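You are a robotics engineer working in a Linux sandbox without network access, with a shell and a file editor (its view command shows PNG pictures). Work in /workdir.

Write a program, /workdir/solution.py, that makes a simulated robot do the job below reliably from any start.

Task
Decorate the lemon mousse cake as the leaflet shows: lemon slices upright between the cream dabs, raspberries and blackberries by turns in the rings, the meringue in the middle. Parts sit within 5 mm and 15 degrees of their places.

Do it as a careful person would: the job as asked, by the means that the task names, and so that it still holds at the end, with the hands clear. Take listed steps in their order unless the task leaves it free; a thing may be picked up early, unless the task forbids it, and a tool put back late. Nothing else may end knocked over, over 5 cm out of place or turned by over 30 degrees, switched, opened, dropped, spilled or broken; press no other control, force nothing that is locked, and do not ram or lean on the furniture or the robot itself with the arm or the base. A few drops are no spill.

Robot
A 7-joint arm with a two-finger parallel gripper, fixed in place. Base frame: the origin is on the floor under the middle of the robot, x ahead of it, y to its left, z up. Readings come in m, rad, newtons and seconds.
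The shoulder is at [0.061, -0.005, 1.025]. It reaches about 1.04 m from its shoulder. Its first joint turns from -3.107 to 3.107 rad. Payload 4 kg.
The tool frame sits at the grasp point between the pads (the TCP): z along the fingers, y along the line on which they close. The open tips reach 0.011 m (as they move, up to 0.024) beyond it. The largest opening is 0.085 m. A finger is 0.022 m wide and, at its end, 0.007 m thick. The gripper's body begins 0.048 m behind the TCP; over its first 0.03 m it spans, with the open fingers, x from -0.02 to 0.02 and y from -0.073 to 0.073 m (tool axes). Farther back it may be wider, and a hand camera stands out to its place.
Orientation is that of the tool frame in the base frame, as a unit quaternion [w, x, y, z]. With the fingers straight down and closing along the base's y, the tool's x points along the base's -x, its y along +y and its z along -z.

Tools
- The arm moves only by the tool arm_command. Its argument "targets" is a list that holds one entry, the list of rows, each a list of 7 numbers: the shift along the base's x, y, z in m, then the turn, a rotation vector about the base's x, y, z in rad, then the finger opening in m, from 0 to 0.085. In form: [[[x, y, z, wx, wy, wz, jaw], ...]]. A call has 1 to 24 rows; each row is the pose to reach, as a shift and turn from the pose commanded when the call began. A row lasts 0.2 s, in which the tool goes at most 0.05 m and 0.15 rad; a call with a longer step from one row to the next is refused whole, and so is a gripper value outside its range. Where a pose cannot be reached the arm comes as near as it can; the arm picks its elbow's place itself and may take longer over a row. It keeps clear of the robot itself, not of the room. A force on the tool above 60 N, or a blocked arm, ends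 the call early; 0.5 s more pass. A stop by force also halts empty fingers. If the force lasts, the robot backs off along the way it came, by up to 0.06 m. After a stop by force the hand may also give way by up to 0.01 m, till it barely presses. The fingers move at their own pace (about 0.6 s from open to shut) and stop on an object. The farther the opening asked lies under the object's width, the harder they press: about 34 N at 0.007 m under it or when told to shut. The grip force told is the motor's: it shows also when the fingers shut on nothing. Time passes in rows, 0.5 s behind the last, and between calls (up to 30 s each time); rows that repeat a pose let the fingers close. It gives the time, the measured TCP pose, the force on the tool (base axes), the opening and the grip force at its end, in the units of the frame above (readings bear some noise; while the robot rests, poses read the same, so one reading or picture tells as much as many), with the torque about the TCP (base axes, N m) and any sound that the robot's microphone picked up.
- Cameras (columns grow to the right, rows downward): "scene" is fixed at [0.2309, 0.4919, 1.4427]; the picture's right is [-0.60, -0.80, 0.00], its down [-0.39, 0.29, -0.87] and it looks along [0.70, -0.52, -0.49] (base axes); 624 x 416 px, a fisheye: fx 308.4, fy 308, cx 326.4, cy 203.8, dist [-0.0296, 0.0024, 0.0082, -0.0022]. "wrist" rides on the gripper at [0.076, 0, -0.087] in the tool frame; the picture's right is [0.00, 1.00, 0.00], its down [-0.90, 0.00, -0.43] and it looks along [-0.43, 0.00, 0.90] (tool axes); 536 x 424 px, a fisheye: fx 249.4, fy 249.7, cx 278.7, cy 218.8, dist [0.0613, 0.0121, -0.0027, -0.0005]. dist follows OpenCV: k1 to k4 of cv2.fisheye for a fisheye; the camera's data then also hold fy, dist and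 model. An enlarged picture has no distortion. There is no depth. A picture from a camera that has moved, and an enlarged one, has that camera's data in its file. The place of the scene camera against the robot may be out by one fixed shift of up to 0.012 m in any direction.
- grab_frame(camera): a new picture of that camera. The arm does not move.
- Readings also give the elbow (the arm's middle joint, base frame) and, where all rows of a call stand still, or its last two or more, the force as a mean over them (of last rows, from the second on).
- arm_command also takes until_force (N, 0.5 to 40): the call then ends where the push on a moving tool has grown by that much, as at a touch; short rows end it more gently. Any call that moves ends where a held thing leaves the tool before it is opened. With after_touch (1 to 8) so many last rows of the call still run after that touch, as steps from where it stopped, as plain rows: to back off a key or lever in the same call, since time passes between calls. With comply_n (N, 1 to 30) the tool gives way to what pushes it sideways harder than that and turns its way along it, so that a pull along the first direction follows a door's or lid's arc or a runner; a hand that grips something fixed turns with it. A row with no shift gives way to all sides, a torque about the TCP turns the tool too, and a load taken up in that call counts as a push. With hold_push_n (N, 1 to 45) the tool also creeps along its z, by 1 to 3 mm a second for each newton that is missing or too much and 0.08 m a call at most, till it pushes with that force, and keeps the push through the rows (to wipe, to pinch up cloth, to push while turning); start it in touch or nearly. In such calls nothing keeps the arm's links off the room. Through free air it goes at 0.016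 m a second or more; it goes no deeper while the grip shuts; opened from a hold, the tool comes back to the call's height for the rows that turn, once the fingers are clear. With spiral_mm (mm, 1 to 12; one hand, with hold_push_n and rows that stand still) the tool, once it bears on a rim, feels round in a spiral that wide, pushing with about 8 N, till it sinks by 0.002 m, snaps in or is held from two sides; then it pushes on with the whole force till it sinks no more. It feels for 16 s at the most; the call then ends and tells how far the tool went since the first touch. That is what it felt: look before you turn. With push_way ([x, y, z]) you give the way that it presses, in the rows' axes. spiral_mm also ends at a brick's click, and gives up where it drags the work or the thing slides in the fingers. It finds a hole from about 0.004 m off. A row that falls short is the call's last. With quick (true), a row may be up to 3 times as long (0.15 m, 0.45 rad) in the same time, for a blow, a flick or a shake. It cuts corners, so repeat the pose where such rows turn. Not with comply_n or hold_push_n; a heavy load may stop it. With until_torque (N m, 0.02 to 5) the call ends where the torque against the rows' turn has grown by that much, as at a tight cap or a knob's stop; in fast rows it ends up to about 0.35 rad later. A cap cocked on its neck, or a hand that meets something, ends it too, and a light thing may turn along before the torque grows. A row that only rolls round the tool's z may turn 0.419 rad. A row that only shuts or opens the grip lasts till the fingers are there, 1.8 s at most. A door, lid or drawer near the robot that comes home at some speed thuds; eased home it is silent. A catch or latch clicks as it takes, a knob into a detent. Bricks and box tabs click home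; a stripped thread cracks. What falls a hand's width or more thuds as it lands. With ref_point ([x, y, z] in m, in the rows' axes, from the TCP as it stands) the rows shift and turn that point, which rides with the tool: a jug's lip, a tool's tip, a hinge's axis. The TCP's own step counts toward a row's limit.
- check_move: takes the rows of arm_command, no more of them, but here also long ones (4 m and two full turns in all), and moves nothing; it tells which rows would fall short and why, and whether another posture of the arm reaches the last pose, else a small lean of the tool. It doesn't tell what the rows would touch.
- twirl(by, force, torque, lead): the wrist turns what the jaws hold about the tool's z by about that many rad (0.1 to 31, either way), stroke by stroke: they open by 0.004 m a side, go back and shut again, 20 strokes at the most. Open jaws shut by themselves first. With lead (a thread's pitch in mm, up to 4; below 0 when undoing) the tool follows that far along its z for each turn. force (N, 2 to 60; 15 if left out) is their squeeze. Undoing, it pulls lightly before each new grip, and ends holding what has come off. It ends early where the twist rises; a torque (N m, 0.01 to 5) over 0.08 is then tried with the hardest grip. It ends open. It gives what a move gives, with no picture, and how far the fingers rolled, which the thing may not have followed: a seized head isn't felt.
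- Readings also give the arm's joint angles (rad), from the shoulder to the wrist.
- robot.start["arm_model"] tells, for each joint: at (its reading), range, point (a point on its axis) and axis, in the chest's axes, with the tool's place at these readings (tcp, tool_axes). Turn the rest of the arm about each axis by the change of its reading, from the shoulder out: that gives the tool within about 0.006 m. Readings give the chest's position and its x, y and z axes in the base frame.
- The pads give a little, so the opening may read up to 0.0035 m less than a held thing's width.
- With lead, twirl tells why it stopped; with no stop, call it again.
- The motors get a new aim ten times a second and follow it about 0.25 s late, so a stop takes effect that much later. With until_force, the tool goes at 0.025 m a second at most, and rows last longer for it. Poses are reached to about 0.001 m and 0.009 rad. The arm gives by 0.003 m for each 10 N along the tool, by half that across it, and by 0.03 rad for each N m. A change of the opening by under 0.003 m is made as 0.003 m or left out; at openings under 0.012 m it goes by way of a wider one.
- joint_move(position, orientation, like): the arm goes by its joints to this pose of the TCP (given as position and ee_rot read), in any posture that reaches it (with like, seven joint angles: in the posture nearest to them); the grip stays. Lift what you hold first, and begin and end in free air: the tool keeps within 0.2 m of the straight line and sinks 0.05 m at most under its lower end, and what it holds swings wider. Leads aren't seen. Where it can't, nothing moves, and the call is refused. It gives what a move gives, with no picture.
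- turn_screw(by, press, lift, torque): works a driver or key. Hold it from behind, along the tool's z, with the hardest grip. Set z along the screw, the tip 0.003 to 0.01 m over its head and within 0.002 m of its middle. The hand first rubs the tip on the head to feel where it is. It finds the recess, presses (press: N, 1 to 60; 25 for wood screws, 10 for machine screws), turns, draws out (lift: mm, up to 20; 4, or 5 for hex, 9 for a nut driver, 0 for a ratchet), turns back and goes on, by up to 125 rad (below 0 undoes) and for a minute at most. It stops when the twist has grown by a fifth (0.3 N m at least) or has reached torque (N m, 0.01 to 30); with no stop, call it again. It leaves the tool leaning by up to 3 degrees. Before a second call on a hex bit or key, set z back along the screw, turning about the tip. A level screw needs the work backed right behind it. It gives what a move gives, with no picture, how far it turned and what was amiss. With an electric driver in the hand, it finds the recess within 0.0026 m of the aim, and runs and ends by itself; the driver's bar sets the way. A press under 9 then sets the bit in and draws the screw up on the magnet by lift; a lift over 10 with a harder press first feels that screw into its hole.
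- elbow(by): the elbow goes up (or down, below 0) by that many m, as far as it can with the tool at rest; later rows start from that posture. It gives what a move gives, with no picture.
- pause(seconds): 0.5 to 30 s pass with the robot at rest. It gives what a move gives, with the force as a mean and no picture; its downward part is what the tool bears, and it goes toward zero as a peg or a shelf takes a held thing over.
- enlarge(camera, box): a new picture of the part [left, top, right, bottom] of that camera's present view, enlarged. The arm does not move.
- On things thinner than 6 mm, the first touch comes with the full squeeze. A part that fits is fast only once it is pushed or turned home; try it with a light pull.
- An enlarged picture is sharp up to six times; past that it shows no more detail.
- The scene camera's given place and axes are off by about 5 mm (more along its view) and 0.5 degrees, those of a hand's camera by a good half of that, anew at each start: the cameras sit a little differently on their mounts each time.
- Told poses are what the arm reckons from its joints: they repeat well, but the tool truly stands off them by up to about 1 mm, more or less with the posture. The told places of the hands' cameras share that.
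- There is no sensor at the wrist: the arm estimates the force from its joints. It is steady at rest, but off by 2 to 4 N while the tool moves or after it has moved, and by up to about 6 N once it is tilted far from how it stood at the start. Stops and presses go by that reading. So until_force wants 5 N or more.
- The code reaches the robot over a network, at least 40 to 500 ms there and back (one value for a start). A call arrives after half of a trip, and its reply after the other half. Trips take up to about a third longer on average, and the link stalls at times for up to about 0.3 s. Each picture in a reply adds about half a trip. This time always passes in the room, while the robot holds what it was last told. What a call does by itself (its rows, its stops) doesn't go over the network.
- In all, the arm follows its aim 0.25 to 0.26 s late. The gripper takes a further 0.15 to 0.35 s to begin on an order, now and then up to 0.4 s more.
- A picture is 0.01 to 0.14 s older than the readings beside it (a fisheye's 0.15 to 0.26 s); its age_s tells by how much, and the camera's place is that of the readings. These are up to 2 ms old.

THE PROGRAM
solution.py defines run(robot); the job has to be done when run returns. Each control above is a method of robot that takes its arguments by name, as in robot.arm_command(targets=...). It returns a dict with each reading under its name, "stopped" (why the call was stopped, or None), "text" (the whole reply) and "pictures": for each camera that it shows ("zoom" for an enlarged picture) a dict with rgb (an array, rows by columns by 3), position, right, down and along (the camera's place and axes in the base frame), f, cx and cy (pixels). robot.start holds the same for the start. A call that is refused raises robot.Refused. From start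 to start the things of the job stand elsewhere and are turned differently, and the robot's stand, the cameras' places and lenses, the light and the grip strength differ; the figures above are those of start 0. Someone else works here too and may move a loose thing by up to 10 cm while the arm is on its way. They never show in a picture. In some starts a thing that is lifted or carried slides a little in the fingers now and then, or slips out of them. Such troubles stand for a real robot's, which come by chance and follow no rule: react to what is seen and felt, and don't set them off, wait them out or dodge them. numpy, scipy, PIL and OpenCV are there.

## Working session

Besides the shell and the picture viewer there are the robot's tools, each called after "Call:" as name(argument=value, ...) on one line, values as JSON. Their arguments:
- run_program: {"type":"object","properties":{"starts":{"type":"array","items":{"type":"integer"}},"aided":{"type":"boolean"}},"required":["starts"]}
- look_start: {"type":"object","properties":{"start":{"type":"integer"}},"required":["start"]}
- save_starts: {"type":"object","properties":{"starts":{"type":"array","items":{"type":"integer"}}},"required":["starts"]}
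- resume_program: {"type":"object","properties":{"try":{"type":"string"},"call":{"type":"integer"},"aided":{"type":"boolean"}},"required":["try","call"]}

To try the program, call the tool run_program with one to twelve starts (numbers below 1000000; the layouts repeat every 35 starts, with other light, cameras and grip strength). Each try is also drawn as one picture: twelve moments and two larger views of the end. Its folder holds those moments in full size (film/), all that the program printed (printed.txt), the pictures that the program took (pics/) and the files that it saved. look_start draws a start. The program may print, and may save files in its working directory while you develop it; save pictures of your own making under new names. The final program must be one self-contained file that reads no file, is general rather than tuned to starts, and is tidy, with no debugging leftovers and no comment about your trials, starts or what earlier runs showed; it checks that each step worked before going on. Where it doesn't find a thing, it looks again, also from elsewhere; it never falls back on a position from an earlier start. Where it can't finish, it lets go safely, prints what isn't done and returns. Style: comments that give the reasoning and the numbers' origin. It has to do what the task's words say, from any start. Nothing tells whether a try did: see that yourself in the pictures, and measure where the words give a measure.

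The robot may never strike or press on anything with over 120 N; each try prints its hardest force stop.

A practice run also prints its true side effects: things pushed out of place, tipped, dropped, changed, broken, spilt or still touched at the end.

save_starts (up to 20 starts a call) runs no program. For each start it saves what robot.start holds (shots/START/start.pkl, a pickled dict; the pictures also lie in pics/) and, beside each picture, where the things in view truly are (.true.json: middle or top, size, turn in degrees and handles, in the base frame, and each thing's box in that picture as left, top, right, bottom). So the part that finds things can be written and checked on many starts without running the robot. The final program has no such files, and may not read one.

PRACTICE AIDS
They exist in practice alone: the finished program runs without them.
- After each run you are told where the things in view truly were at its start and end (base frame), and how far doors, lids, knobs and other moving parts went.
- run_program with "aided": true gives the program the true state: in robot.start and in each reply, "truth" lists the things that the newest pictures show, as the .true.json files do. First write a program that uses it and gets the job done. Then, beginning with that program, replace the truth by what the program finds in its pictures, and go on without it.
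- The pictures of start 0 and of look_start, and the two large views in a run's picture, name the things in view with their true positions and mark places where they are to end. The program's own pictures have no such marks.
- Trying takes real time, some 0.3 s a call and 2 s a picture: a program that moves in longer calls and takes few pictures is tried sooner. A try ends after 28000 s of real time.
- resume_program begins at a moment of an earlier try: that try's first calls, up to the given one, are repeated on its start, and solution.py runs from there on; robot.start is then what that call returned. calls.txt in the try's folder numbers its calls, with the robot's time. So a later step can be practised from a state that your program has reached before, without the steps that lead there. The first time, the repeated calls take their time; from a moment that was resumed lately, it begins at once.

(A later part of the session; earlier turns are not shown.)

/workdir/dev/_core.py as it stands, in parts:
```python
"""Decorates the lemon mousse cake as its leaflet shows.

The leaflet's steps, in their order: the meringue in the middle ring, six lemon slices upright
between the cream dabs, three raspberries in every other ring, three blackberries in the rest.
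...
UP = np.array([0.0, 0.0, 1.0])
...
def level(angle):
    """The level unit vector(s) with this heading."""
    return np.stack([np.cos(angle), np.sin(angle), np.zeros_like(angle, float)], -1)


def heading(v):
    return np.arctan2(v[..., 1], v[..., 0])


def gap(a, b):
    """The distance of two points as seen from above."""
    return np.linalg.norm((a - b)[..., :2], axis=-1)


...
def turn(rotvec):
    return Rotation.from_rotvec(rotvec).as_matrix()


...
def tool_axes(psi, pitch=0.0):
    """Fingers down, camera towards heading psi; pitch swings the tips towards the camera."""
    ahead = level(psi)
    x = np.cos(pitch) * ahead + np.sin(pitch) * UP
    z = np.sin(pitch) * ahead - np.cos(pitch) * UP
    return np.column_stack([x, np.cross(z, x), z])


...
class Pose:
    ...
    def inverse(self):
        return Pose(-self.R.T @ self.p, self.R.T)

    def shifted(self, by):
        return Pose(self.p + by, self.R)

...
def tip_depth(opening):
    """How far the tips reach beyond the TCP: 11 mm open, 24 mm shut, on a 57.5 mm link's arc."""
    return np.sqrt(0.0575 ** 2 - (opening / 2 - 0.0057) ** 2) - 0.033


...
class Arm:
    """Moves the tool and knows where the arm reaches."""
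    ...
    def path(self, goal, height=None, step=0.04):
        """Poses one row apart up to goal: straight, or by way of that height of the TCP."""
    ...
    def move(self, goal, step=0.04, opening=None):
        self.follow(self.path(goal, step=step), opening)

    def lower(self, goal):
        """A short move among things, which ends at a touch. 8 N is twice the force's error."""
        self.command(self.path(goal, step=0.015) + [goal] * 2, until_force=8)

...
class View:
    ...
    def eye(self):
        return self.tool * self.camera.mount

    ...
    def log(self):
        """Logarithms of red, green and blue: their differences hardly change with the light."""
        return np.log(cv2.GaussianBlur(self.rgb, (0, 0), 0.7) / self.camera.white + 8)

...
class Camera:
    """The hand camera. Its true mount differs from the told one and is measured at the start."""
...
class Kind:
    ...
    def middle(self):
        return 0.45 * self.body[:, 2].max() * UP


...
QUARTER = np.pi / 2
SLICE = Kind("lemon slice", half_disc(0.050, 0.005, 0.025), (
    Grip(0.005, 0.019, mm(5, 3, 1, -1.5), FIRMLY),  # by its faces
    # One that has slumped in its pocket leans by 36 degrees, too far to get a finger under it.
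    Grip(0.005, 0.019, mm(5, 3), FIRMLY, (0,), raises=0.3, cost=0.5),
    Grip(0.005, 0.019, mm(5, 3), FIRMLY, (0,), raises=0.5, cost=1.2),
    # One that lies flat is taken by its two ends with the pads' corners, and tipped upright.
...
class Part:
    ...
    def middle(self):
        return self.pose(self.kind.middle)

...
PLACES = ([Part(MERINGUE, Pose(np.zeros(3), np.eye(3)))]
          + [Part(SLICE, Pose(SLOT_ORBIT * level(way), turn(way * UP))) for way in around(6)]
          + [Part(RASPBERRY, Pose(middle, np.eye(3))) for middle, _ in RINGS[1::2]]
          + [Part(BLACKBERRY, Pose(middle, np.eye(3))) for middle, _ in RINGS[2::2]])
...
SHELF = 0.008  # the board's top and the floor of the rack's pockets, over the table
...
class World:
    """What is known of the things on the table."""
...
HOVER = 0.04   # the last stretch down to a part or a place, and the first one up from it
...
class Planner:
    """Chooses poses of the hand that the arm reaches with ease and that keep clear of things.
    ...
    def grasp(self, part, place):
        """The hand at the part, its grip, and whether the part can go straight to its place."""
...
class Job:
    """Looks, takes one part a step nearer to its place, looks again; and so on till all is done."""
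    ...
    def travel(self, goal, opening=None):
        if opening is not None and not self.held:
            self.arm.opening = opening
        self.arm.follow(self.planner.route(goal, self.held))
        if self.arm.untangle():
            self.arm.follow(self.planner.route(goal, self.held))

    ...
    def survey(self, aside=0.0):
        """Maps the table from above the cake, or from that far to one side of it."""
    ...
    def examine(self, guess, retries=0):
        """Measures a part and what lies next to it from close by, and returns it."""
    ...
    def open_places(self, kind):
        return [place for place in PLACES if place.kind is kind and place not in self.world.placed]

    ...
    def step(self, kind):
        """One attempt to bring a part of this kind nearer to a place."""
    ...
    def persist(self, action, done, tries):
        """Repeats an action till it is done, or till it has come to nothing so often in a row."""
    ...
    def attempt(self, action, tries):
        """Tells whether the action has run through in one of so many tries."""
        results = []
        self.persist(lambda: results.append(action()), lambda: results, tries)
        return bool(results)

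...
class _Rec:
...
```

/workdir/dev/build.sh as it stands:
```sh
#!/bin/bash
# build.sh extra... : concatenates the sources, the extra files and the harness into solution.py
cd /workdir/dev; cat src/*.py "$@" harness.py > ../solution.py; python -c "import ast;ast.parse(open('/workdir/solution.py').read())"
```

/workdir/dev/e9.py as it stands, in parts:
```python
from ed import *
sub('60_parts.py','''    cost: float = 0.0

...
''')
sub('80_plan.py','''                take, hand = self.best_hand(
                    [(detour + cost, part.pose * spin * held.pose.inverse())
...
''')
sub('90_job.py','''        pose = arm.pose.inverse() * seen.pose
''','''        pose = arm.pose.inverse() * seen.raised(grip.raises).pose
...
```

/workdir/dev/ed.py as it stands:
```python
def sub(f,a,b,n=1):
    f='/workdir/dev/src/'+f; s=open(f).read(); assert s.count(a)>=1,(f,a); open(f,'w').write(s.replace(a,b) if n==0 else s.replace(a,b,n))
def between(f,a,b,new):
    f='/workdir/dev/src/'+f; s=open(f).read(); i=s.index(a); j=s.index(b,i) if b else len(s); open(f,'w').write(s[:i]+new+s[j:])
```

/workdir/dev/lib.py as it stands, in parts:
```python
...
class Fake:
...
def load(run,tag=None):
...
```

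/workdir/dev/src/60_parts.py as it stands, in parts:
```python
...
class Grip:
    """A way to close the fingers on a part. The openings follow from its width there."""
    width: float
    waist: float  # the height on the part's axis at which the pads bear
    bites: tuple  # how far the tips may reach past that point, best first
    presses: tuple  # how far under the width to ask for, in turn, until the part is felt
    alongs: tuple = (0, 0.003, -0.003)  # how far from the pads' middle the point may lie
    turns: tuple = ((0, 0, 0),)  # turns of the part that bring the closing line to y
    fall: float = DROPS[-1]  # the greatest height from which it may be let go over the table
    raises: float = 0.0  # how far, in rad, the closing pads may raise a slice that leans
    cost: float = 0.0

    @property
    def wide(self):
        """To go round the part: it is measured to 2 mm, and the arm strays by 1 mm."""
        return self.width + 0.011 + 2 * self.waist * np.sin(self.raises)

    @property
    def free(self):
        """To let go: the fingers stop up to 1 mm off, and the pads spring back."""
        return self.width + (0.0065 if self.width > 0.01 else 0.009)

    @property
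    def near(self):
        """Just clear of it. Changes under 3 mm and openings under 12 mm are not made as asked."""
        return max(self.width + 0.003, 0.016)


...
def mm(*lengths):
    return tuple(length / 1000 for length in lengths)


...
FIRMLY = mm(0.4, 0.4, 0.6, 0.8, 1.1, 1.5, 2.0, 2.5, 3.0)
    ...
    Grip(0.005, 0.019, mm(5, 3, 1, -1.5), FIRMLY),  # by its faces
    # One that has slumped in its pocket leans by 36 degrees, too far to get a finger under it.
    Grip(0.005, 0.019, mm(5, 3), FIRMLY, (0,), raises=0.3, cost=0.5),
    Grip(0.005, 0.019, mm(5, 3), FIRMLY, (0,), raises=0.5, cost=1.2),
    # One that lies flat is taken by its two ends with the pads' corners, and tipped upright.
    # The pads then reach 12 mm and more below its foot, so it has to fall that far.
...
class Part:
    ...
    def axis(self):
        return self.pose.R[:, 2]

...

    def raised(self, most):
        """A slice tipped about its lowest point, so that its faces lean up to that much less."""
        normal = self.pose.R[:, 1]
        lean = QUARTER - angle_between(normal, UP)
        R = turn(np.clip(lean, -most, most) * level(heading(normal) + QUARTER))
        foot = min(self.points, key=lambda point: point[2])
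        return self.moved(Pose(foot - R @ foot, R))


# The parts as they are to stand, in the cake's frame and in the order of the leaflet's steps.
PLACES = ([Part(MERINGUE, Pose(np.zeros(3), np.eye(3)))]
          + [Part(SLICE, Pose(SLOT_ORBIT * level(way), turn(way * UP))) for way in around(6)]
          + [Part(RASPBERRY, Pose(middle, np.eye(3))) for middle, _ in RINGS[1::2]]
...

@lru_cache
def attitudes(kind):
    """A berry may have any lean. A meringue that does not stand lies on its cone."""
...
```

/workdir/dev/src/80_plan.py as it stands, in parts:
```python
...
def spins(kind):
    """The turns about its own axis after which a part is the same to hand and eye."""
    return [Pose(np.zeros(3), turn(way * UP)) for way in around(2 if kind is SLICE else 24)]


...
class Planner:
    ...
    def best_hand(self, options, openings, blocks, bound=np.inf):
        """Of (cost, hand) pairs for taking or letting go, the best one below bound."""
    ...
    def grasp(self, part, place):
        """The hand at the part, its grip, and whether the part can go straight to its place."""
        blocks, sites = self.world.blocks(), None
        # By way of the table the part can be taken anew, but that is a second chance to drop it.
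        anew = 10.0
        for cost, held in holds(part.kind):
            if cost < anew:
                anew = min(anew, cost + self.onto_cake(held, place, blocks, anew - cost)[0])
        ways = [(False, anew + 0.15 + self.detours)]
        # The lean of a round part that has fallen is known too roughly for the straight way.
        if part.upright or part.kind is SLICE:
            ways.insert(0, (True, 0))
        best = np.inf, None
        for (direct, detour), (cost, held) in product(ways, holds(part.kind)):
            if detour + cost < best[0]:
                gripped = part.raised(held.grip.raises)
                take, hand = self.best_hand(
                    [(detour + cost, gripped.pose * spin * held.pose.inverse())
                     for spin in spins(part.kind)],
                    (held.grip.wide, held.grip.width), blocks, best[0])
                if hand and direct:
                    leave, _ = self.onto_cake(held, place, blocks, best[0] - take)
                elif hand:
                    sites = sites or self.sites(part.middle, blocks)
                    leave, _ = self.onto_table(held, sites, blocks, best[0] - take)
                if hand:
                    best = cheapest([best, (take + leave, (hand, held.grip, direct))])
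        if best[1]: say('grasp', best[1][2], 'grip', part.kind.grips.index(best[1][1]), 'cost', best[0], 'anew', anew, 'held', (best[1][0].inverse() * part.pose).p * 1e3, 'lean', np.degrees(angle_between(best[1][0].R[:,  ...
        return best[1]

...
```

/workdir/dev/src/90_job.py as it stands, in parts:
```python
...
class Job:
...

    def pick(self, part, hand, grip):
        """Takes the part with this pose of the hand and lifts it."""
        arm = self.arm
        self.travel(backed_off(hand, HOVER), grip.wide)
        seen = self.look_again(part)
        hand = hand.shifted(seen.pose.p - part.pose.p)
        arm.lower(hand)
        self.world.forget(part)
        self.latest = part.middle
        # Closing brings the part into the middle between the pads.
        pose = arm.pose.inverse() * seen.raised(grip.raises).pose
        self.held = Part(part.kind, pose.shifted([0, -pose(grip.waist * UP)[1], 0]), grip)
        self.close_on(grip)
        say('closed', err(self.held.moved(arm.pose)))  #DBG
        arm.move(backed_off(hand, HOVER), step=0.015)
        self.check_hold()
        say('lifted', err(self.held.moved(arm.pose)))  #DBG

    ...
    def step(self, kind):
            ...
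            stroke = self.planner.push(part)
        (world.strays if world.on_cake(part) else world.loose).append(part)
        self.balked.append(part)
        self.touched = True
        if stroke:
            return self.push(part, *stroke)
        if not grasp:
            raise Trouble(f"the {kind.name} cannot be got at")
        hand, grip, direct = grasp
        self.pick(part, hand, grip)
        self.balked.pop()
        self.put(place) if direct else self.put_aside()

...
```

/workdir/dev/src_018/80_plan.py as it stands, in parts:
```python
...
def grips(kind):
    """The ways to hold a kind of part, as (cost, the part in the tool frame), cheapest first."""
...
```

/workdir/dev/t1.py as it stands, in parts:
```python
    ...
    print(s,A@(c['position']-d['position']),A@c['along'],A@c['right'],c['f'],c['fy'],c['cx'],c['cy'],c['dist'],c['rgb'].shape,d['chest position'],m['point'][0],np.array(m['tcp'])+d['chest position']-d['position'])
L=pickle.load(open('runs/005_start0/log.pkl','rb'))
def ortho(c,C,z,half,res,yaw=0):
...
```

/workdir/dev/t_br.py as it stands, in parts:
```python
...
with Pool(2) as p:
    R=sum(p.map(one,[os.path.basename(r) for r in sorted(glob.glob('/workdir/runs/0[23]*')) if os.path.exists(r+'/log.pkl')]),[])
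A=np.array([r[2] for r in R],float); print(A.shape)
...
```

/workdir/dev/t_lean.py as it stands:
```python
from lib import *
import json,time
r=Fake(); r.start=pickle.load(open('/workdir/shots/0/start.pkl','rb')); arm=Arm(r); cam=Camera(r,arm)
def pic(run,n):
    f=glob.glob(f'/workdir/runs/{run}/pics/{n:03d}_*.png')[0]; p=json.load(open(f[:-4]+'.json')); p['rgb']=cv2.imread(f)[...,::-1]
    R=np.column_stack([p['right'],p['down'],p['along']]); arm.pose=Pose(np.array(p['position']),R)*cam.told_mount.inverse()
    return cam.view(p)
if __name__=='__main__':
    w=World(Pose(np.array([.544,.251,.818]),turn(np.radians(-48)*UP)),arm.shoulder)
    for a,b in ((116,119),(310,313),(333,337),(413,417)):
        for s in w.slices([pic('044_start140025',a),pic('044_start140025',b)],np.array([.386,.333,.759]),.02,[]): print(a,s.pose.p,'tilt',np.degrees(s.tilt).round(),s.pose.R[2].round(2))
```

```bash
cd /workdir/dev; ls ../shots | wc -l; cat > t_lean2.py <<'E'
from t_lean import *
lay={}
for r in sorted(glob.glob('/workdir/runs/0[23]*')):
    n=int(r.split('start')[1])%35
    if n in lay or not os.path.exists(r+'/log.pkl') or n%2!=int(sys.argv[1]): continue
    L=pickle.load(open(r+'/log.pkl','rb')); T={}
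    for e in L[:16]:
        t=e['reply'].get('truth') or []
        S=[x for x in t if x['name'].startswith('lemon slice')]; C=[x for x in t if 'mousse cake' in x['name']]
        if len(S)==6 and C: lay[n]=(L[0]['reply'],C[0],np.array([x['centre'] for x in S])); break
for n,(st,C,S) in sorted(lay.items()):
    f=Fake(); f.start=st; arm=Arm(f); cam=Camera(f,arm)
    w=World(Pose(np.r_[C['centre'][:2],.818],turn(np.radians(C['yaw'])*UP)),arm.shoulder)
    S=S[np.argsort(gap(S,w.cake.p))]; w.rack=Pose(np.r_[S.mean(0)[:2],.74],turn(heading(S[0]-S[-1])*UP)); P=Planner(arm,cam,w)
    pl=sorted(PLACES[1:7],key=lambda p:gap(w.cake(p.middle),arm.shoulder)); w.placed=PLACES[:1]+pl[1:]
    w.spots=np.array([w.rack(np.array([x,.1,0])) for x in (-.07,0)]); out=[]; t0=time.time()
    for k in (0,1,5):
        for sg in (1,-1):
            d=sg*w.rack.R[:,0]; part=Part(SLICE,Pose(np.r_[S[k,:2],.7495]-.0028*d,turn(.63*np.cross(UP,d))@turn(heading(w.rack.R[:,1])*UP)))
            g=P.grasp(part,pl[0]); out.append('%d%s%d'%(SLICE.grips.index(g[1]),'d' if g[2] else 'a',np.degrees(np.arcsin(abs(g[0].R[2,1])))) if g else 'NONE')
    print(n,*out,'%.0fs'%(time.time()-t0),end=' | ',flush=True)
E
(timeout 550 ./py t_lean2.py 0 > o0.txt 2>&1 &  timeout 550 ./py t_lean2.py 1 > o1.txt 2>&1; wait); cat o0.txt o1.txt; echo; cat x_drop7.py | head -50
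```

```text
35
0 1d18 1d18 1d18 1d18 1d18 2d7 3s | 2 1d18 1d18 1d18 1d18 1d18 0d36 2s | 4 1d18 1d18 1d18 1d18 1d18 0d36 3s | 6 2d7 1d18 1d18 1d18 1d18 0d36 3s | 8 1d18 1d18 1d18 1d18 1d18 1d18 3s | 10 1d18 1d18 1d18 1d18 1d18 1d18 3s | 12 1d18 1d18 1d18 1d18 1d18 0d36 2s | 14 1d18 1d18 1d18 1d18 1d18 1d18 2s | 16 2d7 1d18 1d18 1d18 1d18 1d18 3s | 18 1d18 1d18 1d18 1d18 1d18 1d18 2s | 20 2d7 1d18 1d18 1d18 1d18 0d36 5s | 22 2d7 1d18 1d18 1d18 1d18 0d36 3s | 24 2d7 1d18 1d18 1d18 1d18 0d36 3s | 26 1d18 1d18 1d18 1d18 1d18 0d36 2s | 28 1d18 1d18 1d18 1d18 1d18 1d18 3s | 30 2d7 1d18 1d18 1d18 1d18 0d36 3s | 32 1d18 1d18 1d18 1d18 1d18 0d36 2s | 34 1d18 1d18 1d18 1d18 1d18 0d36 2s | 1 1d18 1d18 1d18 1d18 1d18 0d36 3s | 3 0d36 1d18 1d18 1d18 1d18 1d18 2s | 5 0d36 1d18 1d18 1d18 1d18 0d36 2s | 7 1d18 1d18 1d18 1d18 1d18 0d36 2s | 9 2d7 1d18 1d18 1d18 1d18 1d18 3s | 11 2d7 1d18 1d18 1d18 1d18 0d36 3s | 13 2d7 1d18 1d18 1d18 1d18 1d18 3s | 15 1d18 1d18 1d18 1d18 1d18 0d36 2s | 17 2d7 1d18 1d18 1d18 1d18 1d18 3s | 19 1d18 1d18 1d18 1d18 1d18 1d18 2s | 21 2d7 1d18 1d18 1d18 1d18 0d36 3s | 23 1d18 1d18 1d18 1d18 1d18 1d18 2s | 27 1d18 1d18 1d18 1d18 1d18 0d36 3s | 29 1d18 1d18 1d18 1d18 1d18 0d36 2s | 31 1d18 1d18 1d18 1d18 1d18 0d36 2s | 33 2d7 1d18 1d18 1d18 1d18 1d18 3s | 
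# test of the recovery: in the real job, the fingers now and then open early on the way
_CHANCE={MERINGUE:1.0}; _ROWS=(6,13); _left=[1]; _rng=None
_travel=Job.travel
def travel(self,goal,opening=None):
    global _rng
    arm=self.arm
    if _rng is None: _rng=np.random.default_rng(int(self.camera.lens.rgb.sum())%100000)
    if self.held and _left[0] and _rng.random()<_CHANCE.get(self.held.kind,0):
        _left[0]-=1
        path=self.planner.route(goal,self.held)[:22]; k=min(_rng.integers(*_ROWS),len(path)-3); o=arm.opening
        rows=[[*(q.p-arm.aim.p),*rotvec(q.R@arm.aim.R.T),min(o+0.012*(i>=k-1),.085)] for i,q in enumerate(path[:k+3])]
        arm.read(arm.robot.arm_command(targets=[np.array(rows).tolist()])); arm.aim=arm.pose
        arm.jaws(o); say('DROP',k); raise Trouble('dropped')
    _travel(self,goal,opening)
Job.travel=travel
def _run(self):
    self.attempt(self.get_bearings, 4)
    self.persist(lambda: self.step(MERINGUE), lambda: not self.open_places(MERINGUE), 10)
    self.attempt(self.empty_hand, 3); self.attempt(self.survey, 3); say('final', [p.kind.name for p in self.world.placed])
Job.run=_run
```

```bash
cd /workdir/dev; cat > x_slump.py <<'E'


# test of the recovery: three slices are first tipped over in their pockets
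def _run(self):
    self.attempt(self.get_bearings, 4); self.attempt(self.survey, 3); w, arm = self.world, self.arm
    rng = np.random.default_rng(int(self.camera.lens.rgb.sum()) % 100000)
    row = sorted([p for p in w.loose if p.kind is SLICE], key=lambda p: gap(p.middle, w.cake.p))
    for k in (0, 2, 4):
        with suppress(Trouble):
            part = self.examine(row[k]); d = part.pose.R[:, 1] * np.sign(part.pose.R[:, 1] @ (w.cake.p - part.middle))
            d = d * (1 if k == 0 else rng.choice([1, -1])); x = part.pose.R[:, 0] * np.sign(part.pose.R[:, 0] @ part.middle)
            hand = Pose(np.r_[part.middle[:2], w.table + SHELF + 0.0205 + tip_depth(0)] - 0.0155 * d, tool_axes(heading(x)))
            self.travel(hand.shifted(HOVER * UP), 0.0); arm.lower(hand); arm.lower(hand.shifted(0.014 * d)); arm.move(hand.shifted(0.014 * d + HOVER * UP), step=0.015)
    self.survey(); print('tilts', [t['tilt'] for t in _Rec.truth if t['name'].startswith('lemon slice')])
    self.persist(lambda: self.step(SLICE), lambda: not self.open_places(SLICE), 10)
    self.attempt(self.empty_hand, 3); self.attempt(self.survey, 3); print('placed', len(self.world.placed))
Job.run=_run
E
./build.sh x_slump.py
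```

```text
(no output)
```

Call:
run_program(starts=[2125,2106,2113,2110], aided=true)

```text
start 2125: the program ran to its end; ended at 411 s after 261 calls; force stops 0; side effects: none; picture: runs/045_start2125/film.png
truly, at the start (base frame, m): lemon mousse cake middle [0.544, 0.251, 0.784], turned -48.0 degrees; lemon slice middle [0.385, 0.33, 0.76], turned -145.0 degrees; lemon slice middle [0.368, 0.356, 0.76], turned -145.0 degrees; lemon slice middle [0.35, 0.381, 0.76], turned -145.0 degrees; lemon slice middle [0.333, 0.407, 0.76], turned -145.0 degrees; lemon slice middle [0.315, 0.432, 0.76], turned -145.0 degrees; lemon slice middle [0.297, 0.458, 0.76], turned -145.0 degrees; raspberry middle [0.824, -0.059, 0.749], turned 49.0 degrees; blackberry middle [0.703, 0.031, 0.761], turned 85.0 degrees; raspberry middle [0.723, -0.025, 0.759], turned 177.0 degrees; blackberry middle [0.587, 0.034, 0.753], turned -140.0 degrees; raspberry middle [0.902, -0.013, 0.751], turned 130.0 degrees; blackberry middle [0.654, -0.016, 0.753], turned -133.0 degrees; toasted meringue middle [0.769, -0.002, 0.764], turned 135.0 degrees; fruit slice rack middle [0.341, 0.394, 0.748], turned -55.0 degrees
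truly, at the end (base frame, m): lemon mousse cake middle [0.544, 0.251, 0.784], turned -48.0 degrees; lemon slice middle [0.61, 0.265, 0.83], turned -169.0 degrees; lemon slice middle [0.564, 0.315, 0.83], turned -108.0 degrees; lemon slice middle [0.588, 0.201, 0.83], turned 132.0 degrees; lemon slice middle [0.499, 0.301, 0.83], turned 132.0 degrees; lemon slice middle [0.479, 0.237, 0.83], turned -168.0 degrees; lemon slice middle [0.522, 0.187, 0.83], turned -108.0 degrees; raspberry middle [0.824, -0.059, 0.749], turned 49.0 degrees; blackberry middle [0.703, 0.031, 0.761], turned 85.0 degrees; raspberry middle [0.723, -0.025, 0.759], turned 177.0 degrees; blackberry middle [0.587, 0.034, 0.753], turned -140.0 degrees; raspberry middle [0.902, -0.013, 0.751], turned 130.0 degrees; blackberry middle [0.654, -0.016, 0.753], turned -133.0 degrees; toasted meringue middle [0.769, -0.002, 0.764], turned 135.0 degrees; fruit slice rack middle [0.341, 0.394, 0.748], turned -55.0 degrees
tilts [19, 0, 19, 0, 19, 0]
Looking again: the lemon slice cannot be got at
placed 6

start 2106: the program ran to its end; ended at 573 s after 355 calls; force stops 0; side effects: none; picture: runs/045_start2106/film.png
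truly, at the start (base frame, m): lemon mousse cake middle [0.474, 0.367, 0.784], turned 155.0 degrees; lemon slice middle [0.311, 0.465, 0.76], turned -134.0 degrees; lemon slice middle [0.289, 0.486, 0.76], turned -134.0 degrees; lemon slice middle [0.267, 0.508, 0.76], turned -134.0 degrees; lemon slice middle [0.245, 0.53, 0.76], turned -134.0 degrees; lemon slice middle [0.223, 0.551, 0.76], turned -134.0 degrees; lemon slice middle [0.2, 0.573, 0.76], turned -134.0 degrees; raspberry middle [0.605, 0.197, 0.759], turned 14.0 degrees; blackberry middle [0.654, 0.187, 0.761], turned 175.0 degrees; raspberry middle [0.733, 0.174, 0.751], turned 157.0 degrees; blackberry middle [0.67, 0.067, 0.761], turned -27.0 degrees; raspberry middle [0.594, 0.098, 0.751], turned -91.0 degrees; blackberry middle [0.651, 0.261, 0.75], turned -32.0 degrees; toasted meringue middle [0.686, 0.144, 0.764], turned 125.0 degrees; china berry board middle [0.649, 0.154, 0.744], turned -45.0 degrees
truly, at the end (base frame, m): lemon mousse cake middle [0.474, 0.367, 0.784], turned 155.0 degrees; lemon slice middle [0.53, 0.406, 0.83], turned -145.0 degrees; lemon slice middle [0.468, 0.434, 0.83], turned -85.0 degrees; lemon slice middle [0.536, 0.337, 0.83], turned 155.0 degrees; lemon slice middle [0.413, 0.396, 0.83], turned 154.0 degrees; lemon slice middle [0.42, 0.329, 0.83], turned -145.0 degrees; lemon slice middle [0.479, 0.299, 0.83], turned -85.0 degrees; raspberry middle [0.605, 0.197, 0.759], turned 14.0 degrees; blackberry middle [0.654, 0.187, 0.761], turned 175.0 degrees; raspberry middle [0.733, 0.174, 0.751], turned 157.0 degrees; blackberry middle [0.67, 0.067, 0.761], turned -27.0 degrees; raspberry middle [0.594, 0.098, 0.751], turned -91.0 degrees; blackberry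 middle [0.651, 0.261, 0.75], turned -32.0 degrees; toasted meringue middle [0.686, 0.144, 0.764], turned 125.0 degrees
tilts [19, 0, 19, 0, 19, 0]
Looking again: a move ended early: stopped in row 5: the held thing left the tool; the commanded pose is now the measured one
Looking again: the lemon slice cannot be got at
placed 6

start 2113: the program ran to its end; ended at 442 s after 268 calls; force stops 0; side effects: none; picture: runs/045_start2113/film.png
truly, at the start (base frame, m): lemon mousse cake middle [0.53, 0.381, 0.784], turned -40.0 degrees; lemon slice middle [0.42, 0.508, 0.76], turned -136.0 degrees; lemon slice middle [0.398, 0.53, 0.76], turned -136.0 degrees; lemon slice middle [0.377, 0.552, 0.76], turned -136.0 degrees; lemon slice middle [0.355, 0.575, 0.76], turned -136.0 degrees; lemon slice middle [0.334, 0.597, 0.76], turned -136.0 degrees; lemon slice middle [0.312, 0.619, 0.76], turned -136.0 degrees; raspberry middle [0.727, 0.105, 0.751], turned -51.0 degrees; blackberry middle [0.795, 0.257, 0.753], turned 55.0 degrees; raspberry middle [0.737, 0.277, 0.758], turned 25.0 degrees; blackberry middle [0.835, 0.141, 0.76], turned -13.0 degrees; raspberry middle [0.769, 0.148, 0.758], turned 107.0 degrees; blackberry middle [0.682, 0.159, 0.753], turned -122.0 degrees; toasted meringue middle [0.804, 0.175, 0.764], turned 135.0 degrees
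truly, at the end (base frame, m): lemon mousse cake middle [0.53, 0.381, 0.784], turned -40.0 degrees; lemon slice middle [0.594, 0.404, 0.83], turned -160.0 degrees; lemon slice middle [0.543, 0.447, 0.83], turned -101.0 degrees; lemon slice middle [0.467, 0.358, 0.83], turned -161.0 degrees; lemon slice middle [0.582, 0.338, 0.83], turned 139.0 degrees; lemon slice middle [0.519, 0.315, 0.83], turned -100.0 degrees; lemon slice middle [0.479, 0.425, 0.83], turned 140.0 degrees; raspberry middle [0.727, 0.105, 0.751], turned -51.0 degrees; blackberry middle [0.795, 0.257, 0.753], turned 55.0 degrees; raspberry middle [0.737, 0.277, 0.758], turned 25.0 degrees; blackberry middle [0.835, 0.141, 0.76], turned -13.0 degrees; raspberry middle [0.769, 0.148, 0.758], turned 107.0 degrees; blackberry middle [0.682, 0.159, 0.753], turned -122.0 degrees; toasted meringue middle [0.804, 0.175, 0.764], turned 135.0 degrees
tilts [19, 0, 19, 0, 19, 0]
Looking again: the lemon slice cannot be got at
Looking again: the lemon slice cannot be got at
placed 6

start 2110: the program ran to its end; ended at 500 s after 256 calls; force stops 0; side effects: none; picture: runs/045_start2110/film.png
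truly, at the start (base frame, m): lemon mousse cake middle [0.413, 0.457, 0.784], turned -43.0 degrees; lemon slice middle [0.251, 0.552, 0.76], turned -135.0 degrees; lemon slice middle [0.229, 0.574, 0.76], turned -135.0 degrees; lemon slice middle [0.208, 0.596, 0.76], turned -135.0 degrees; lemon slice middle [0.186, 0.618, 0.76], turned -135.0 degrees; lemon slice middle [0.164, 0.64, 0.76], turned -135.0 degrees; lemon slice middle [0.142, 0.661, 0.76], turned -135.0 degrees; raspberry middle [0.659, 0.128, 0.75], turned 45.0 degrees; blackberry middle [0.612, 0.302, 0.753], turned 49.0 degrees; raspberry middle [0.643, 0.268, 0.751], turned -23.0 degrees; blackberry middle [0.502, 0.224, 0.76], turned -141.0 degrees; raspberry middle [0.553, 0.283, 0.758], turned -179.0 degrees; blackberry middle [0.709, 0.201, 0.753], turned 85.0 degrees; toasted meringue middle [0.625, 0.205, 0.764], turned 140.0 degrees; china berry board middle [0.575, 0.215, 0.744], turned -40.0 degrees
truly, at the end (base frame, m): lemon mousse cake middle [0.413, 0.457, 0.784], turned -43.0 degrees; lemon slice middle [0.429, 0.524, 0.83], turned -103.0 degrees; lemon slice middle [0.477, 0.477, 0.83], turned -163.0 degrees; lemon slice middle [0.364, 0.503, 0.83], turned -43.0 degrees; lemon slice middle [0.463, 0.411, 0.83], turned 137.0 degrees; lemon slice middle [0.349, 0.438, 0.83], turned -163.0 degrees; lemon slice middle [0.399, 0.393, 0.83], turned -103.0 degrees; raspberry middle [0.659, 0.128, 0.75], turned 45.0 degrees; blackberry middle [0.612, 0.302, 0.753], turned 49.0 degrees; raspberry middle [0.643, 0.268, 0.751], turned -23.0 degrees; blackberry middle [0.502, 0.224, 0.76], turned -141.0 degrees; raspberry middle [0.553, 0.283, 0.758], turned -179.0 degrees; blackberry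 middle [0.709, 0.201, 0.753], turned 85.0 degrees; toasted meringue middle [0.625, 0.205, 0.764], turned 140.0 degrees
tilts [19, 0, 19, 0, 19, 0]
placed 6
```

```bash
cd /workdir/dev; cat > g.sh <<'E'
for r in ../runs/$1*; do echo ${r##*/}; grep -E "\] (grasp|closed|push |TROUBLE)" $r/out.txt | sed -E 's/^\[[^]]*\] //; s/grasp (True|False) grip ([0-9]).*lean ([0-9]+).*/g\2/; s/closed err//; s/TROUBLE (.{22}).*/!\1/; s/ +/ /g' | tr '\n' ' '; echo; done
E
bash g.sh 045; sed -i 's/0\.0205/0.018/; s/0\.014 \* d/0.0195 * d/g' x_slump.py; ./build.sh x_slump.py
```

```text
045_start2106
g0  [-0.9 0.4 -0.7] t20 !a move ended early: st g3  [-0.1 0.6 0.9] t114 g3  [0.7 0.2 0.1] t90 g0  [-0. -0.3 -0.8] t0 g0  [-0.1 -0.2 -0.5] t1 g0  [-0.3 -0.7 -0.9] t21 g0  [ 0.1 0.5 -0.2] t1 !the lemon slice cannot g0  [ 0.7 0.3 -0.2] t2 g0  [ 0. 0.1 -0.8] t20 
045_start2110
g1  [-0.7 -0.4 -1.9] t2 g0  [ 0.8 -0.6 0.2] t2 g0  [ 0.3 -1. -0.7] t20 g0  [-0.1 -0. -0.2] t0 g0  [ 0.5 -0.4 -2. ] t22 g1  [-0.4 -0.4 -1.9] t1 
045_start2113
g1  [-0.2 -0.2 -1.3] t3 g0  [0. 0.2 0.7] t1 !the lemon slice cannot g0  [1.3 0.6 1. ] t3 !the lemon slice cannot g0  [0.2 0.6 0.9] t1 g0  [ 0.4 0.5 -0.5] t21 g0  [-0. -0.2 -0.1] t20 
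045_start2125
g0  [ 0.7 -0.1 -0.7] t19 g0  [1.3 0.7 0.5] t1 g0  [ 1.1 0.9 -0.8] t20 g0  [0.6 1.1 1.5] t0 !the lemon slice cannot g0  [0.7 0.1 0.6] t3 g0  [0.1 0. 0.6] t21 
```

Call:
run_program(starts=[2125,2106,2113], aided=true)

```text
start 2125: the program ran to its end; ended at 399 s after 255 calls; force stops 0; side effects: none; picture: runs/046_start2125/film.png
truly, at the start (base frame, m): lemon mousse cake middle [0.544, 0.251, 0.784], turned -48.0 degrees; lemon slice middle [0.385, 0.33, 0.76], turned -145.0 degrees; lemon slice middle [0.368, 0.356, 0.76], turned -145.0 degrees; lemon slice middle [0.35, 0.381, 0.76], turned -145.0 degrees; lemon slice middle [0.333, 0.407, 0.76], turned -145.0 degrees; lemon slice middle [0.315, 0.432, 0.76], turned -145.0 degrees; lemon slice middle [0.297, 0.458, 0.76], turned -145.0 degrees; raspberry middle [0.824, -0.059, 0.749], turned 49.0 degrees; blackberry middle [0.703, 0.031, 0.761], turned 85.0 degrees; raspberry middle [0.723, -0.025, 0.759], turned 177.0 degrees; blackberry middle [0.587, 0.034, 0.753], turned -140.0 degrees; raspberry middle [0.902, -0.013, 0.751], turned 130.0 degrees; blackberry middle [0.654, -0.016, 0.753], turned -133.0 degrees; toasted meringue middle [0.769, -0.002, 0.764], turned 135.0 degrees; fruit slice rack middle [0.341, 0.394, 0.748], turned -55.0 degrees
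truly, at the end (base frame, m): lemon mousse cake middle [0.544, 0.251, 0.784], turned -48.0 degrees; lemon slice middle [0.609, 0.265, 0.83], turned -168.0 degrees; lemon slice middle [0.565, 0.314, 0.83], turned -108.0 degrees; lemon slice middle [0.589, 0.201, 0.83], turned 132.0 degrees; lemon slice middle [0.499, 0.301, 0.83], turned 132.0 degrees; lemon slice middle [0.522, 0.187, 0.83], turned -108.0 degrees; lemon slice middle [0.478, 0.237, 0.83], turned -168.0 degrees; raspberry middle [0.824, -0.059, 0.749], turned 49.0 degrees; blackberry middle [0.703, 0.031, 0.761], turned 85.0 degrees; raspberry middle [0.723, -0.025, 0.759], turned 177.0 degrees; blackberry middle [0.587, 0.034, 0.753], turned -140.0 degrees; raspberry middle [0.902, -0.013, 0.751], turned 130.0 degrees; blackberry middle [0.654, -0.016, 0.753], turned -133.0 degrees; toasted meringue middle [0.769, -0.002, 0.764], turned 135.0 degrees; fruit slice rack middle [0.344, 0.391, 0.748], turned -55.0 degrees
tilts [19, 0, 19, 0, 0, 19]
placed 6

start 2106: the program ran to its end; ended at 719 s after 448 calls; force stops 0; side effects: none; picture: runs/046_start2106/film.png
truly, at the start (base frame, m): lemon mousse cake middle [0.474, 0.367, 0.784], turned 155.0 degrees; lemon slice middle [0.311, 0.465, 0.76], turned -134.0 degrees; lemon slice middle [0.289, 0.486, 0.76], turned -134.0 degrees; lemon slice middle [0.267, 0.508, 0.76], turned -134.0 degrees; lemon slice middle [0.245, 0.53, 0.76], turned -134.0 degrees; lemon slice middle [0.223, 0.551, 0.76], turned -134.0 degrees; lemon slice middle [0.2, 0.573, 0.76], turned -134.0 degrees; raspberry middle [0.605, 0.197, 0.759], turned 14.0 degrees; blackberry middle [0.654, 0.187, 0.761], turned 175.0 degrees; raspberry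 middle [0.733, 0.174, 0.751], turned 157.0 degrees; blackberry middle [0.67, 0.067, 0.761], turned -27.0 degrees; raspberry middle [0.594, 0.098, 0.751], turned -91.0 degrees; blackberry middle [0.651, 0.261, 0.75], turned -32.0 degrees; toasted meringue middle [0.686, 0.144, 0.764], turned 125.0 degrees; china berry board middle [0.649, 0.154, 0.744], turned -45.0 degrees
truly, at the end (base frame, m): lemon mousse cake middle [0.474, 0.367, 0.784], turned 155.0 degrees; lemon slice middle [0.53, 0.406, 0.83], turned -145.0 degrees; lemon slice middle [0.469, 0.434, 0.83], turned -86.0 degrees; lemon slice middle [0.419, 0.329, 0.83], turned 35.0 degrees; lemon slice middle [0.535, 0.338, 0.83], turned 155.0 degrees; lemon slice middle [0.414, 0.396, 0.83], turned 154.0 degrees; lemon slice middle [0.479, 0.301, 0.83], turned -85.0 degrees; raspberry middle [0.605, 0.197, 0.759], turned 14.0 degrees; blackberry middle [0.654, 0.187, 0.761], turned 175.0 degrees; raspberry middle [0.733, 0.174, 0.751], turned 157.0 degrees; blackberry middle [0.67, 0.067, 0.761], turned -27.0 degrees; raspberry middle [0.594, 0.098, 0.751], turned -91.0 degrees; blackberry middle [0.651, 0.261, 0.75], turned -32.0 degrees; toasted meringue middle [0.686, 0.144, 0.764], turned 125.0 degrees; fruit slice rack middle [0.261, 0.511, 0.748], turned -44.0 degrees
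tilts [19, 0, 19, 0, 19, 0]
Looking again: the lemon slice cannot be got at
Looking again: a move ended early: stopped in row 4: the held thing left the tool; the commanded pose is now the measured one
placed 6

start 2113: the program ran to its end; ended at 572 s after 329 calls; force stops 0; side effects: none; picture: runs/046_start2113/film.png
truly, at the start (base frame, m): lemon mousse cake middle [0.53, 0.381, 0.784], turned -40.0 degrees; lemon slice middle [0.42, 0.508, 0.76], turned -136.0 degrees; lemon slice middle [0.398, 0.53, 0.76], turned -136.0 degrees; lemon slice middle [0.377, 0.552, 0.76], turned -136.0 degrees; lemon slice middle [0.355, 0.575, 0.76], turned -136.0 degrees; lemon slice middle [0.334, 0.597, 0.76], turned -136.0 degrees; lemon slice middle [0.312, 0.619, 0.76], turned -136.0 degrees; raspberry middle [0.727, 0.105, 0.751], turned -51.0 degrees; blackberry middle [0.795, 0.257, 0.753], turned 55.0 degrees; raspberry middle [0.737, 0.277, 0.758], turned 25.0 degrees; blackberry middle [0.835, 0.141, 0.76], turned -13.0 degrees; raspberry middle [0.769, 0.148, 0.758], turned 107.0 degrees; blackberry middle [0.682, 0.159, 0.753], turned -122.0 degrees; toasted meringue middle [0.804, 0.175, 0.764], turned 135.0 degrees
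truly, at the end (base frame, m): lemon mousse cake middle [0.53, 0.381, 0.784], turned -40.0 degrees; lemon slice middle [0.435, 0.492, 0.76], turned -135.0 degrees; lemon slice middle [0.593, 0.404, 0.83], turned -161.0 degrees; lemon slice middle [0.518, 0.316, 0.83], turned -100.0 degrees; lemon slice middle [0.542, 0.448, 0.83], turned -101.0 degrees; lemon slice middle [0.582, 0.337, 0.83], turned 140.0 degrees; lemon slice middle [0.479, 0.425, 0.83], turned 140.0 degrees; raspberry middle [0.727, 0.105, 0.751], turned -51.0 degrees; blackberry middle [0.795, 0.257, 0.753], turned 55.0 degrees; raspberry middle [0.737, 0.277, 0.758], turned 25.0 degrees; blackberry middle [0.835, 0.141, 0.76], turned -13.0 degrees; raspberry middle [0.769, 0.148, 0.758], turned 107.0 degrees; blackberry middle [0.682, 0.159, 0.753], turned -122.0 degrees; toasted meringue middle [0.804, 0.175, 0.764], turned 135.0 degrees
tilts [19, 0, 19, 0, 19, 0]
Looking again: the lemon slice cannot be got at
Looking again: the lemon slice cannot be got at
Looking again: the lemon slice cannot be got at
Looking again: the lemon slice cannot be got at
Looking again: the lemon slice cannot be got at
Looking again: the lemon slice cannot be got at
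Looking again: the lemon slice is not where it seemed
Looking again: the lemon slice cannot be got at
Looking again: the lemon slice cannot be got at
Looking again: the lemon slice cannot be got at
Looking again: the lemon slice cannot be got at
Looking again: the lemon slice is not where it seemed
placed 5
```

```bash
cd /workdir/dev; grep elbow ../runs/044_start140025/calls.txt | awk '{printf "%s ", $1}' | cut -c1-80; echo; cat > t_near.py <<'E'
from t_lean import *
for cake,way in (((.53,.381),2.28),((.474,.367),2.5),((.585,.4),2.3)):
  for dist in (.135,.14,.145,.15,.155,.16,.168):
    w=World(Pose(np.r_[cake,.818],np.eye(3)),arm.shoulder); u=level(way); P=Planner(arm,cam,w)
    w.rack=Pose(w.cake.p-.078*UP+(dist+.0775)*u,turn(way*UP)); w.placed=PLACES[:6]; w.spots=np.array([w.rack(np.array([x,.1,0])) for x in (-.03,0,.05)]); out=[]
    for lean in (0,.33,-.33):
        part=Part(SLICE,Pose(w.cake.p-.07*UP+dist*u,turn(lean*np.cross(UP,-u))@turn((way+QUARTER)*UP)))
        g=P.grasp(part,PLACES[6]); out.append('%d%s%d'%(SLICE.grips.index(g[1]),'d' if g[2] else 'a',np.degrees(np.arcsin(abs(g[0].R[2,1])))) if g else 'NONE')
    print(int(dist*1000),*out,end=' | ')
  print()
E
./py t_near.py; cat > x_res.py <<'E'


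def run(robot):
    robot.start = dict(robot.start, pictures=robot.grab_frame(camera='wrist')['pictures'])
    self = Job(robot)
    self.attempt(self.get_bearings, 4); self.attempt(self.final_look, 3)
    print('placed', len(self.world.placed)); self.survey(); print('tilts', [t['tilt'] for t in _Rec.truth if t['name'].startswith('lemon slice')])
    self.persist(lambda: self.step(SLICE), lambda: not self.open_places(SLICE), 10)
    self.attempt(self.empty_hand, 3); self.attempt(self.survey, 3); print('placed', len(self.world.placed))
E
./build.sh x_res.py
```

```text
13 49 64 86 125 160 195 230 265 272 279 286 294 302 305 308 315 318 321 328 331 

135 NONE NONE 0d18 | 140 NONE NONE 0d18 | 145 0d0 NONE 0d18 | 150 0d0 NONE 0d18 | 155 0d0 1d1 0d18 | 160 0d0 1d1 0d18 | 168 0d0 1d1 0d18 | 
135 NONE NONE 0d18 | 140 NONE NONE 0d18 | 145 0d0 NONE 0d18 | 150 0d0 NONE 0d18 | 155 0d0 1d1 0d18 | 160 0d0 1d1 0d18 | 168 0d0 1d1 0d18 | 
135 NONE NONE 0d18 | 140 NONE NONE 0d18 | 145 0d0 NONE 0d18 | 150 0d0 NONE 0d18 | 155 0d0 1d1 0d18 | 160 0d0 1d1 0d18 | 168 0d0 1d1 0d18 | 
```

```bash
cd /workdir/dev; cat > e10.py <<'E'
from ed import *
sub('60_parts.py','''    raises: float = 0.0  # how far, in rad, the closing pads may raise a slice that leans
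''','''    tips: float = 0.0  # the angle by which the closing pads tip the part about its foot
''')
sub('60_parts.py','np.sin(self.raises)','np.sin(self.tips)')
between('60_parts.py','    # One that has slumped in its pocket','    # One that lies flat is taken','''    # If it has slumped in its pocket, or the cake is in the way, the hand cannot lie along them.
    Grip(0.005, 0.019, mm(5, 3), FIRMLY, (0,), tips=0.3, cost=0.5),
    Grip(0.005, 0.019, mm(5, 3), FIRMLY, (0,), tips=0.5, cost=1.2),
''')
between('60_parts.py','''
    def raised(self, most):''','''

# The parts as they are to stand''','')
sub('80_plan.py','''@lru_cache
def holds(kind):''','''def as_gripped(part, grip):
    """The poses that this grip may give the part. A pocket lets a slice lean by 0.33 rad."""
    tip = Pose(np.zeros(3), turn([grip.tips, 0, 0]))
    poses = (part.pose * spin * tip for spin in spins(part.kind))
    return [pose for pose in poses if pose.R[2, 2] > min(part.axis[2] - 0.001, np.cos(0.33))]


@lru_cache
def holds(kind):''')
between('80_plan.py','                gripped = part.raised','                    (held.grip.wide, held.grip.width), blocks, best[0])','''                take, hand = self.best_hand(
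                    [(detour + cost, pose * held.pose.inverse())
                     for pose in as_gripped(part, held.grip)],
''')
sub('80_plan.py','''"""The hand at the part, its grip, and whether the part can go straight to its place."""''','''"""The hand at the part, the part as held, and whether it can go straight to its place."""''')
sub('80_plan.py','(hand, held.grip, direct))])','(hand, held, direct))])')
sub('80_plan.py','grips.index(best[1][1])','grips.index(best[1][1].grip)')
sub('90_job.py','''    def pick(self, part, hand, grip):
        """Takes the part with this pose of the hand and lifts it."""
        arm = self.arm
''','''    def pick(self, part, hand, held):
        """Takes the part with this pose of the hand and lifts it."""
        arm, grip = self.arm, held.grip
''')
sub('90_job.py','arm.pose.inverse() * seen.raised(grip.raises).pose','arm.pose.inverse() * hand * held.pose')
sub('90_job.py','''        hand, grip, direct = grasp
        self.pick(part, hand, grip)''','''        hand, held, direct = grasp
        self.pick(part, hand, held)''')
E
./py e10.py; sed -i 's/index(g\[1\])/index(g[1].grip)/' t_near.py t_lean2.py; ./py t_near.py | head -1; ./py t_lean2.py 0 | grep -o NONE | wc -l; grep -n -A5 "def moved" src/60_parts.py; ./build.sh x_res.py
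```

```text
135 1d17 NONE 0d18 | 140 1d17 2d9 0d18 | 145 0d0 2d9 0d18 | 150 0d0 2d9 0d18 | 155 0d0 2d9 0d18 | 160 0d0 2d9 0d18 | 168 0d0 2d9 0d18 | 
13
113:    def moved(self, by):
114-        return Part(self.kind, by * self.pose)
115-
116-
117-# The parts as they are to stand, in the cake's frame and in the order of the leaflet's steps.
118-PLACES = ([Part(MERINGUE, Pose(np.zeros(3), np.eye(3)))]
```

Call:
resume_program(try="044_start140025", call=265, aided=true)

```text
start 140025: the program ran to its end; ended at 541 s after 75 calls; force stops 0; side effects: none; picture: runs/047_start140025/film.png
truly, at the start (base frame, m): lemon mousse cake middle [0.544, 0.251, 0.784], turned -48.0 degrees; lemon slice middle [0.385, 0.33, 0.76], turned -145.0 degrees; lemon slice middle [0.368, 0.356, 0.76], turned -145.0 degrees; lemon slice middle [0.35, 0.381, 0.76], turned -145.0 degrees; lemon slice middle [0.333, 0.407, 0.76], turned -145.0 degrees; lemon slice middle [0.315, 0.432, 0.76], turned -145.0 degrees; lemon slice middle [0.297, 0.458, 0.76], turned -145.0 degrees; raspberry middle [0.824, -0.059, 0.749], turned 49.0 degrees; blackberry middle [0.703, 0.031, 0.761], turned 85.0 degrees; raspberry middle [0.723, -0.025, 0.759], turned 177.0 degrees; blackberry middle [0.587, 0.034, 0.753], turned -140.0 degrees; raspberry middle [0.902, -0.013, 0.751], turned 130.0 degrees; blackberry middle [0.654, -0.016, 0.753], turned -133.0 degrees; toasted meringue middle [0.769, -0.002, 0.764], turned 135.0 degrees
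truly, at the end (base frame, m): lemon mousse cake middle [0.544, 0.251, 0.784], turned -48.0 degrees; lemon slice middle [0.479, 0.238, 0.83], turned -168.0 degrees; lemon slice middle [0.609, 0.264, 0.83], turned -168.0 degrees; lemon slice middle [0.564, 0.315, 0.83], turned -108.0 degrees; lemon slice middle [0.589, 0.201, 0.83], turned 132.0 degrees; lemon slice middle [0.499, 0.301, 0.83], turned 132.0 degrees; lemon slice middle [0.522, 0.188, 0.83], turned -108.0 degrees; raspberry middle [0.824, -0.059, 0.749], turned 49.0 degrees; blackberry middle [0.703, 0.031, 0.761], turned 85.0 degrees; raspberry middle [0.723, -0.025, 0.759], turned 177.0 degrees; blackberry middle [0.587, 0.034, 0.753], turned -140.0 degrees; raspberry middle [0.902, -0.013, 0.751], turned 130.0 degrees; blackberry middle [0.654, -0.016, 0.753], turned -133.0 degrees; toasted meringue middle [0.544, 0.251, 0.834], turned 162.0 degrees; fruit slice rack middle [0.343, 0.392, 0.748], turned -55.0 degrees
placed 5
tilts [35, 0, 0, 0, 0, 0]
placed 6
```

```bash
cd /workdir/dev; cat > e11.py <<'E'
from ed import *
sub('80_plan.py','''    tip = Pose(np.zeros(3), turn([grip.tips, 0, 0]))
    poses = (part.pose * spin * tip for spin in spins(part.kind))
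''','''    tips = [Pose(np.zeros(3), turn([angle, 0, 0])) for angle in {grip.tips, -grip.tips}]
    poses = (part.pose * spin * tip for spin, tip in product(spins(part.kind), tips))
''')
E
./py e11.py; ./py t_near.py | head -1; (./py t_lean2.py 0 > o0.txt & ./py t_lean2.py 1 > o1.txt; wait); cat o0.txt o1.txt | tr ' ' '\n' | grep -E "NONE|[0-9][da][0-9]" | sort | uniq -c | tr '\n' ' '; bash g.sh 047; ./final.sh && python lint.py; grep -n -B2 -A3 "slumped" ../solution.py; ./py t_v.py 044_start140013 225 345 zoom
```

```text
135 1d17 NONE 0d18 | 140 1d17 2d9 0d18 | 145 0d0 2d9 0d18 | 150 0d0 2d9 0d18 | 155 0d0 1d1 0d18 | 160 0d0 1d1 0d18 | 168 0d0 1d1 0d18 | 
     22 0d36     169 1d18      13 2d7 047_start140025
g2  [ 0.1 0.2 -1. ] t7 
2198 lines; over 100: []
undefined set()
single use ['__call__', '__mul__']
attr never read set()
[]
741-SLICE = Kind("lemon slice", half_disc(0.050, 0.005, 0.025), (
742-    Grip(0.005, 0.019, mm(5, 3, 1, -1.5), FIRMLY),  # by its faces
743:    # If it has slumped in its pocket, or the cake is in the way, the hand cannot lie along them.
744-    Grip(0.005, 0.019, mm(5, 3), FIRMLY, (0,), tips=0.3, cost=0.5),
745-    Grip(0.005, 0.019, mm(5, 3), FIRMLY, (0,), tips=0.5, cost=1.2),
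746-    # One that lies flat is taken by its two ends with the pads' corners, and tipped upright.
15
```

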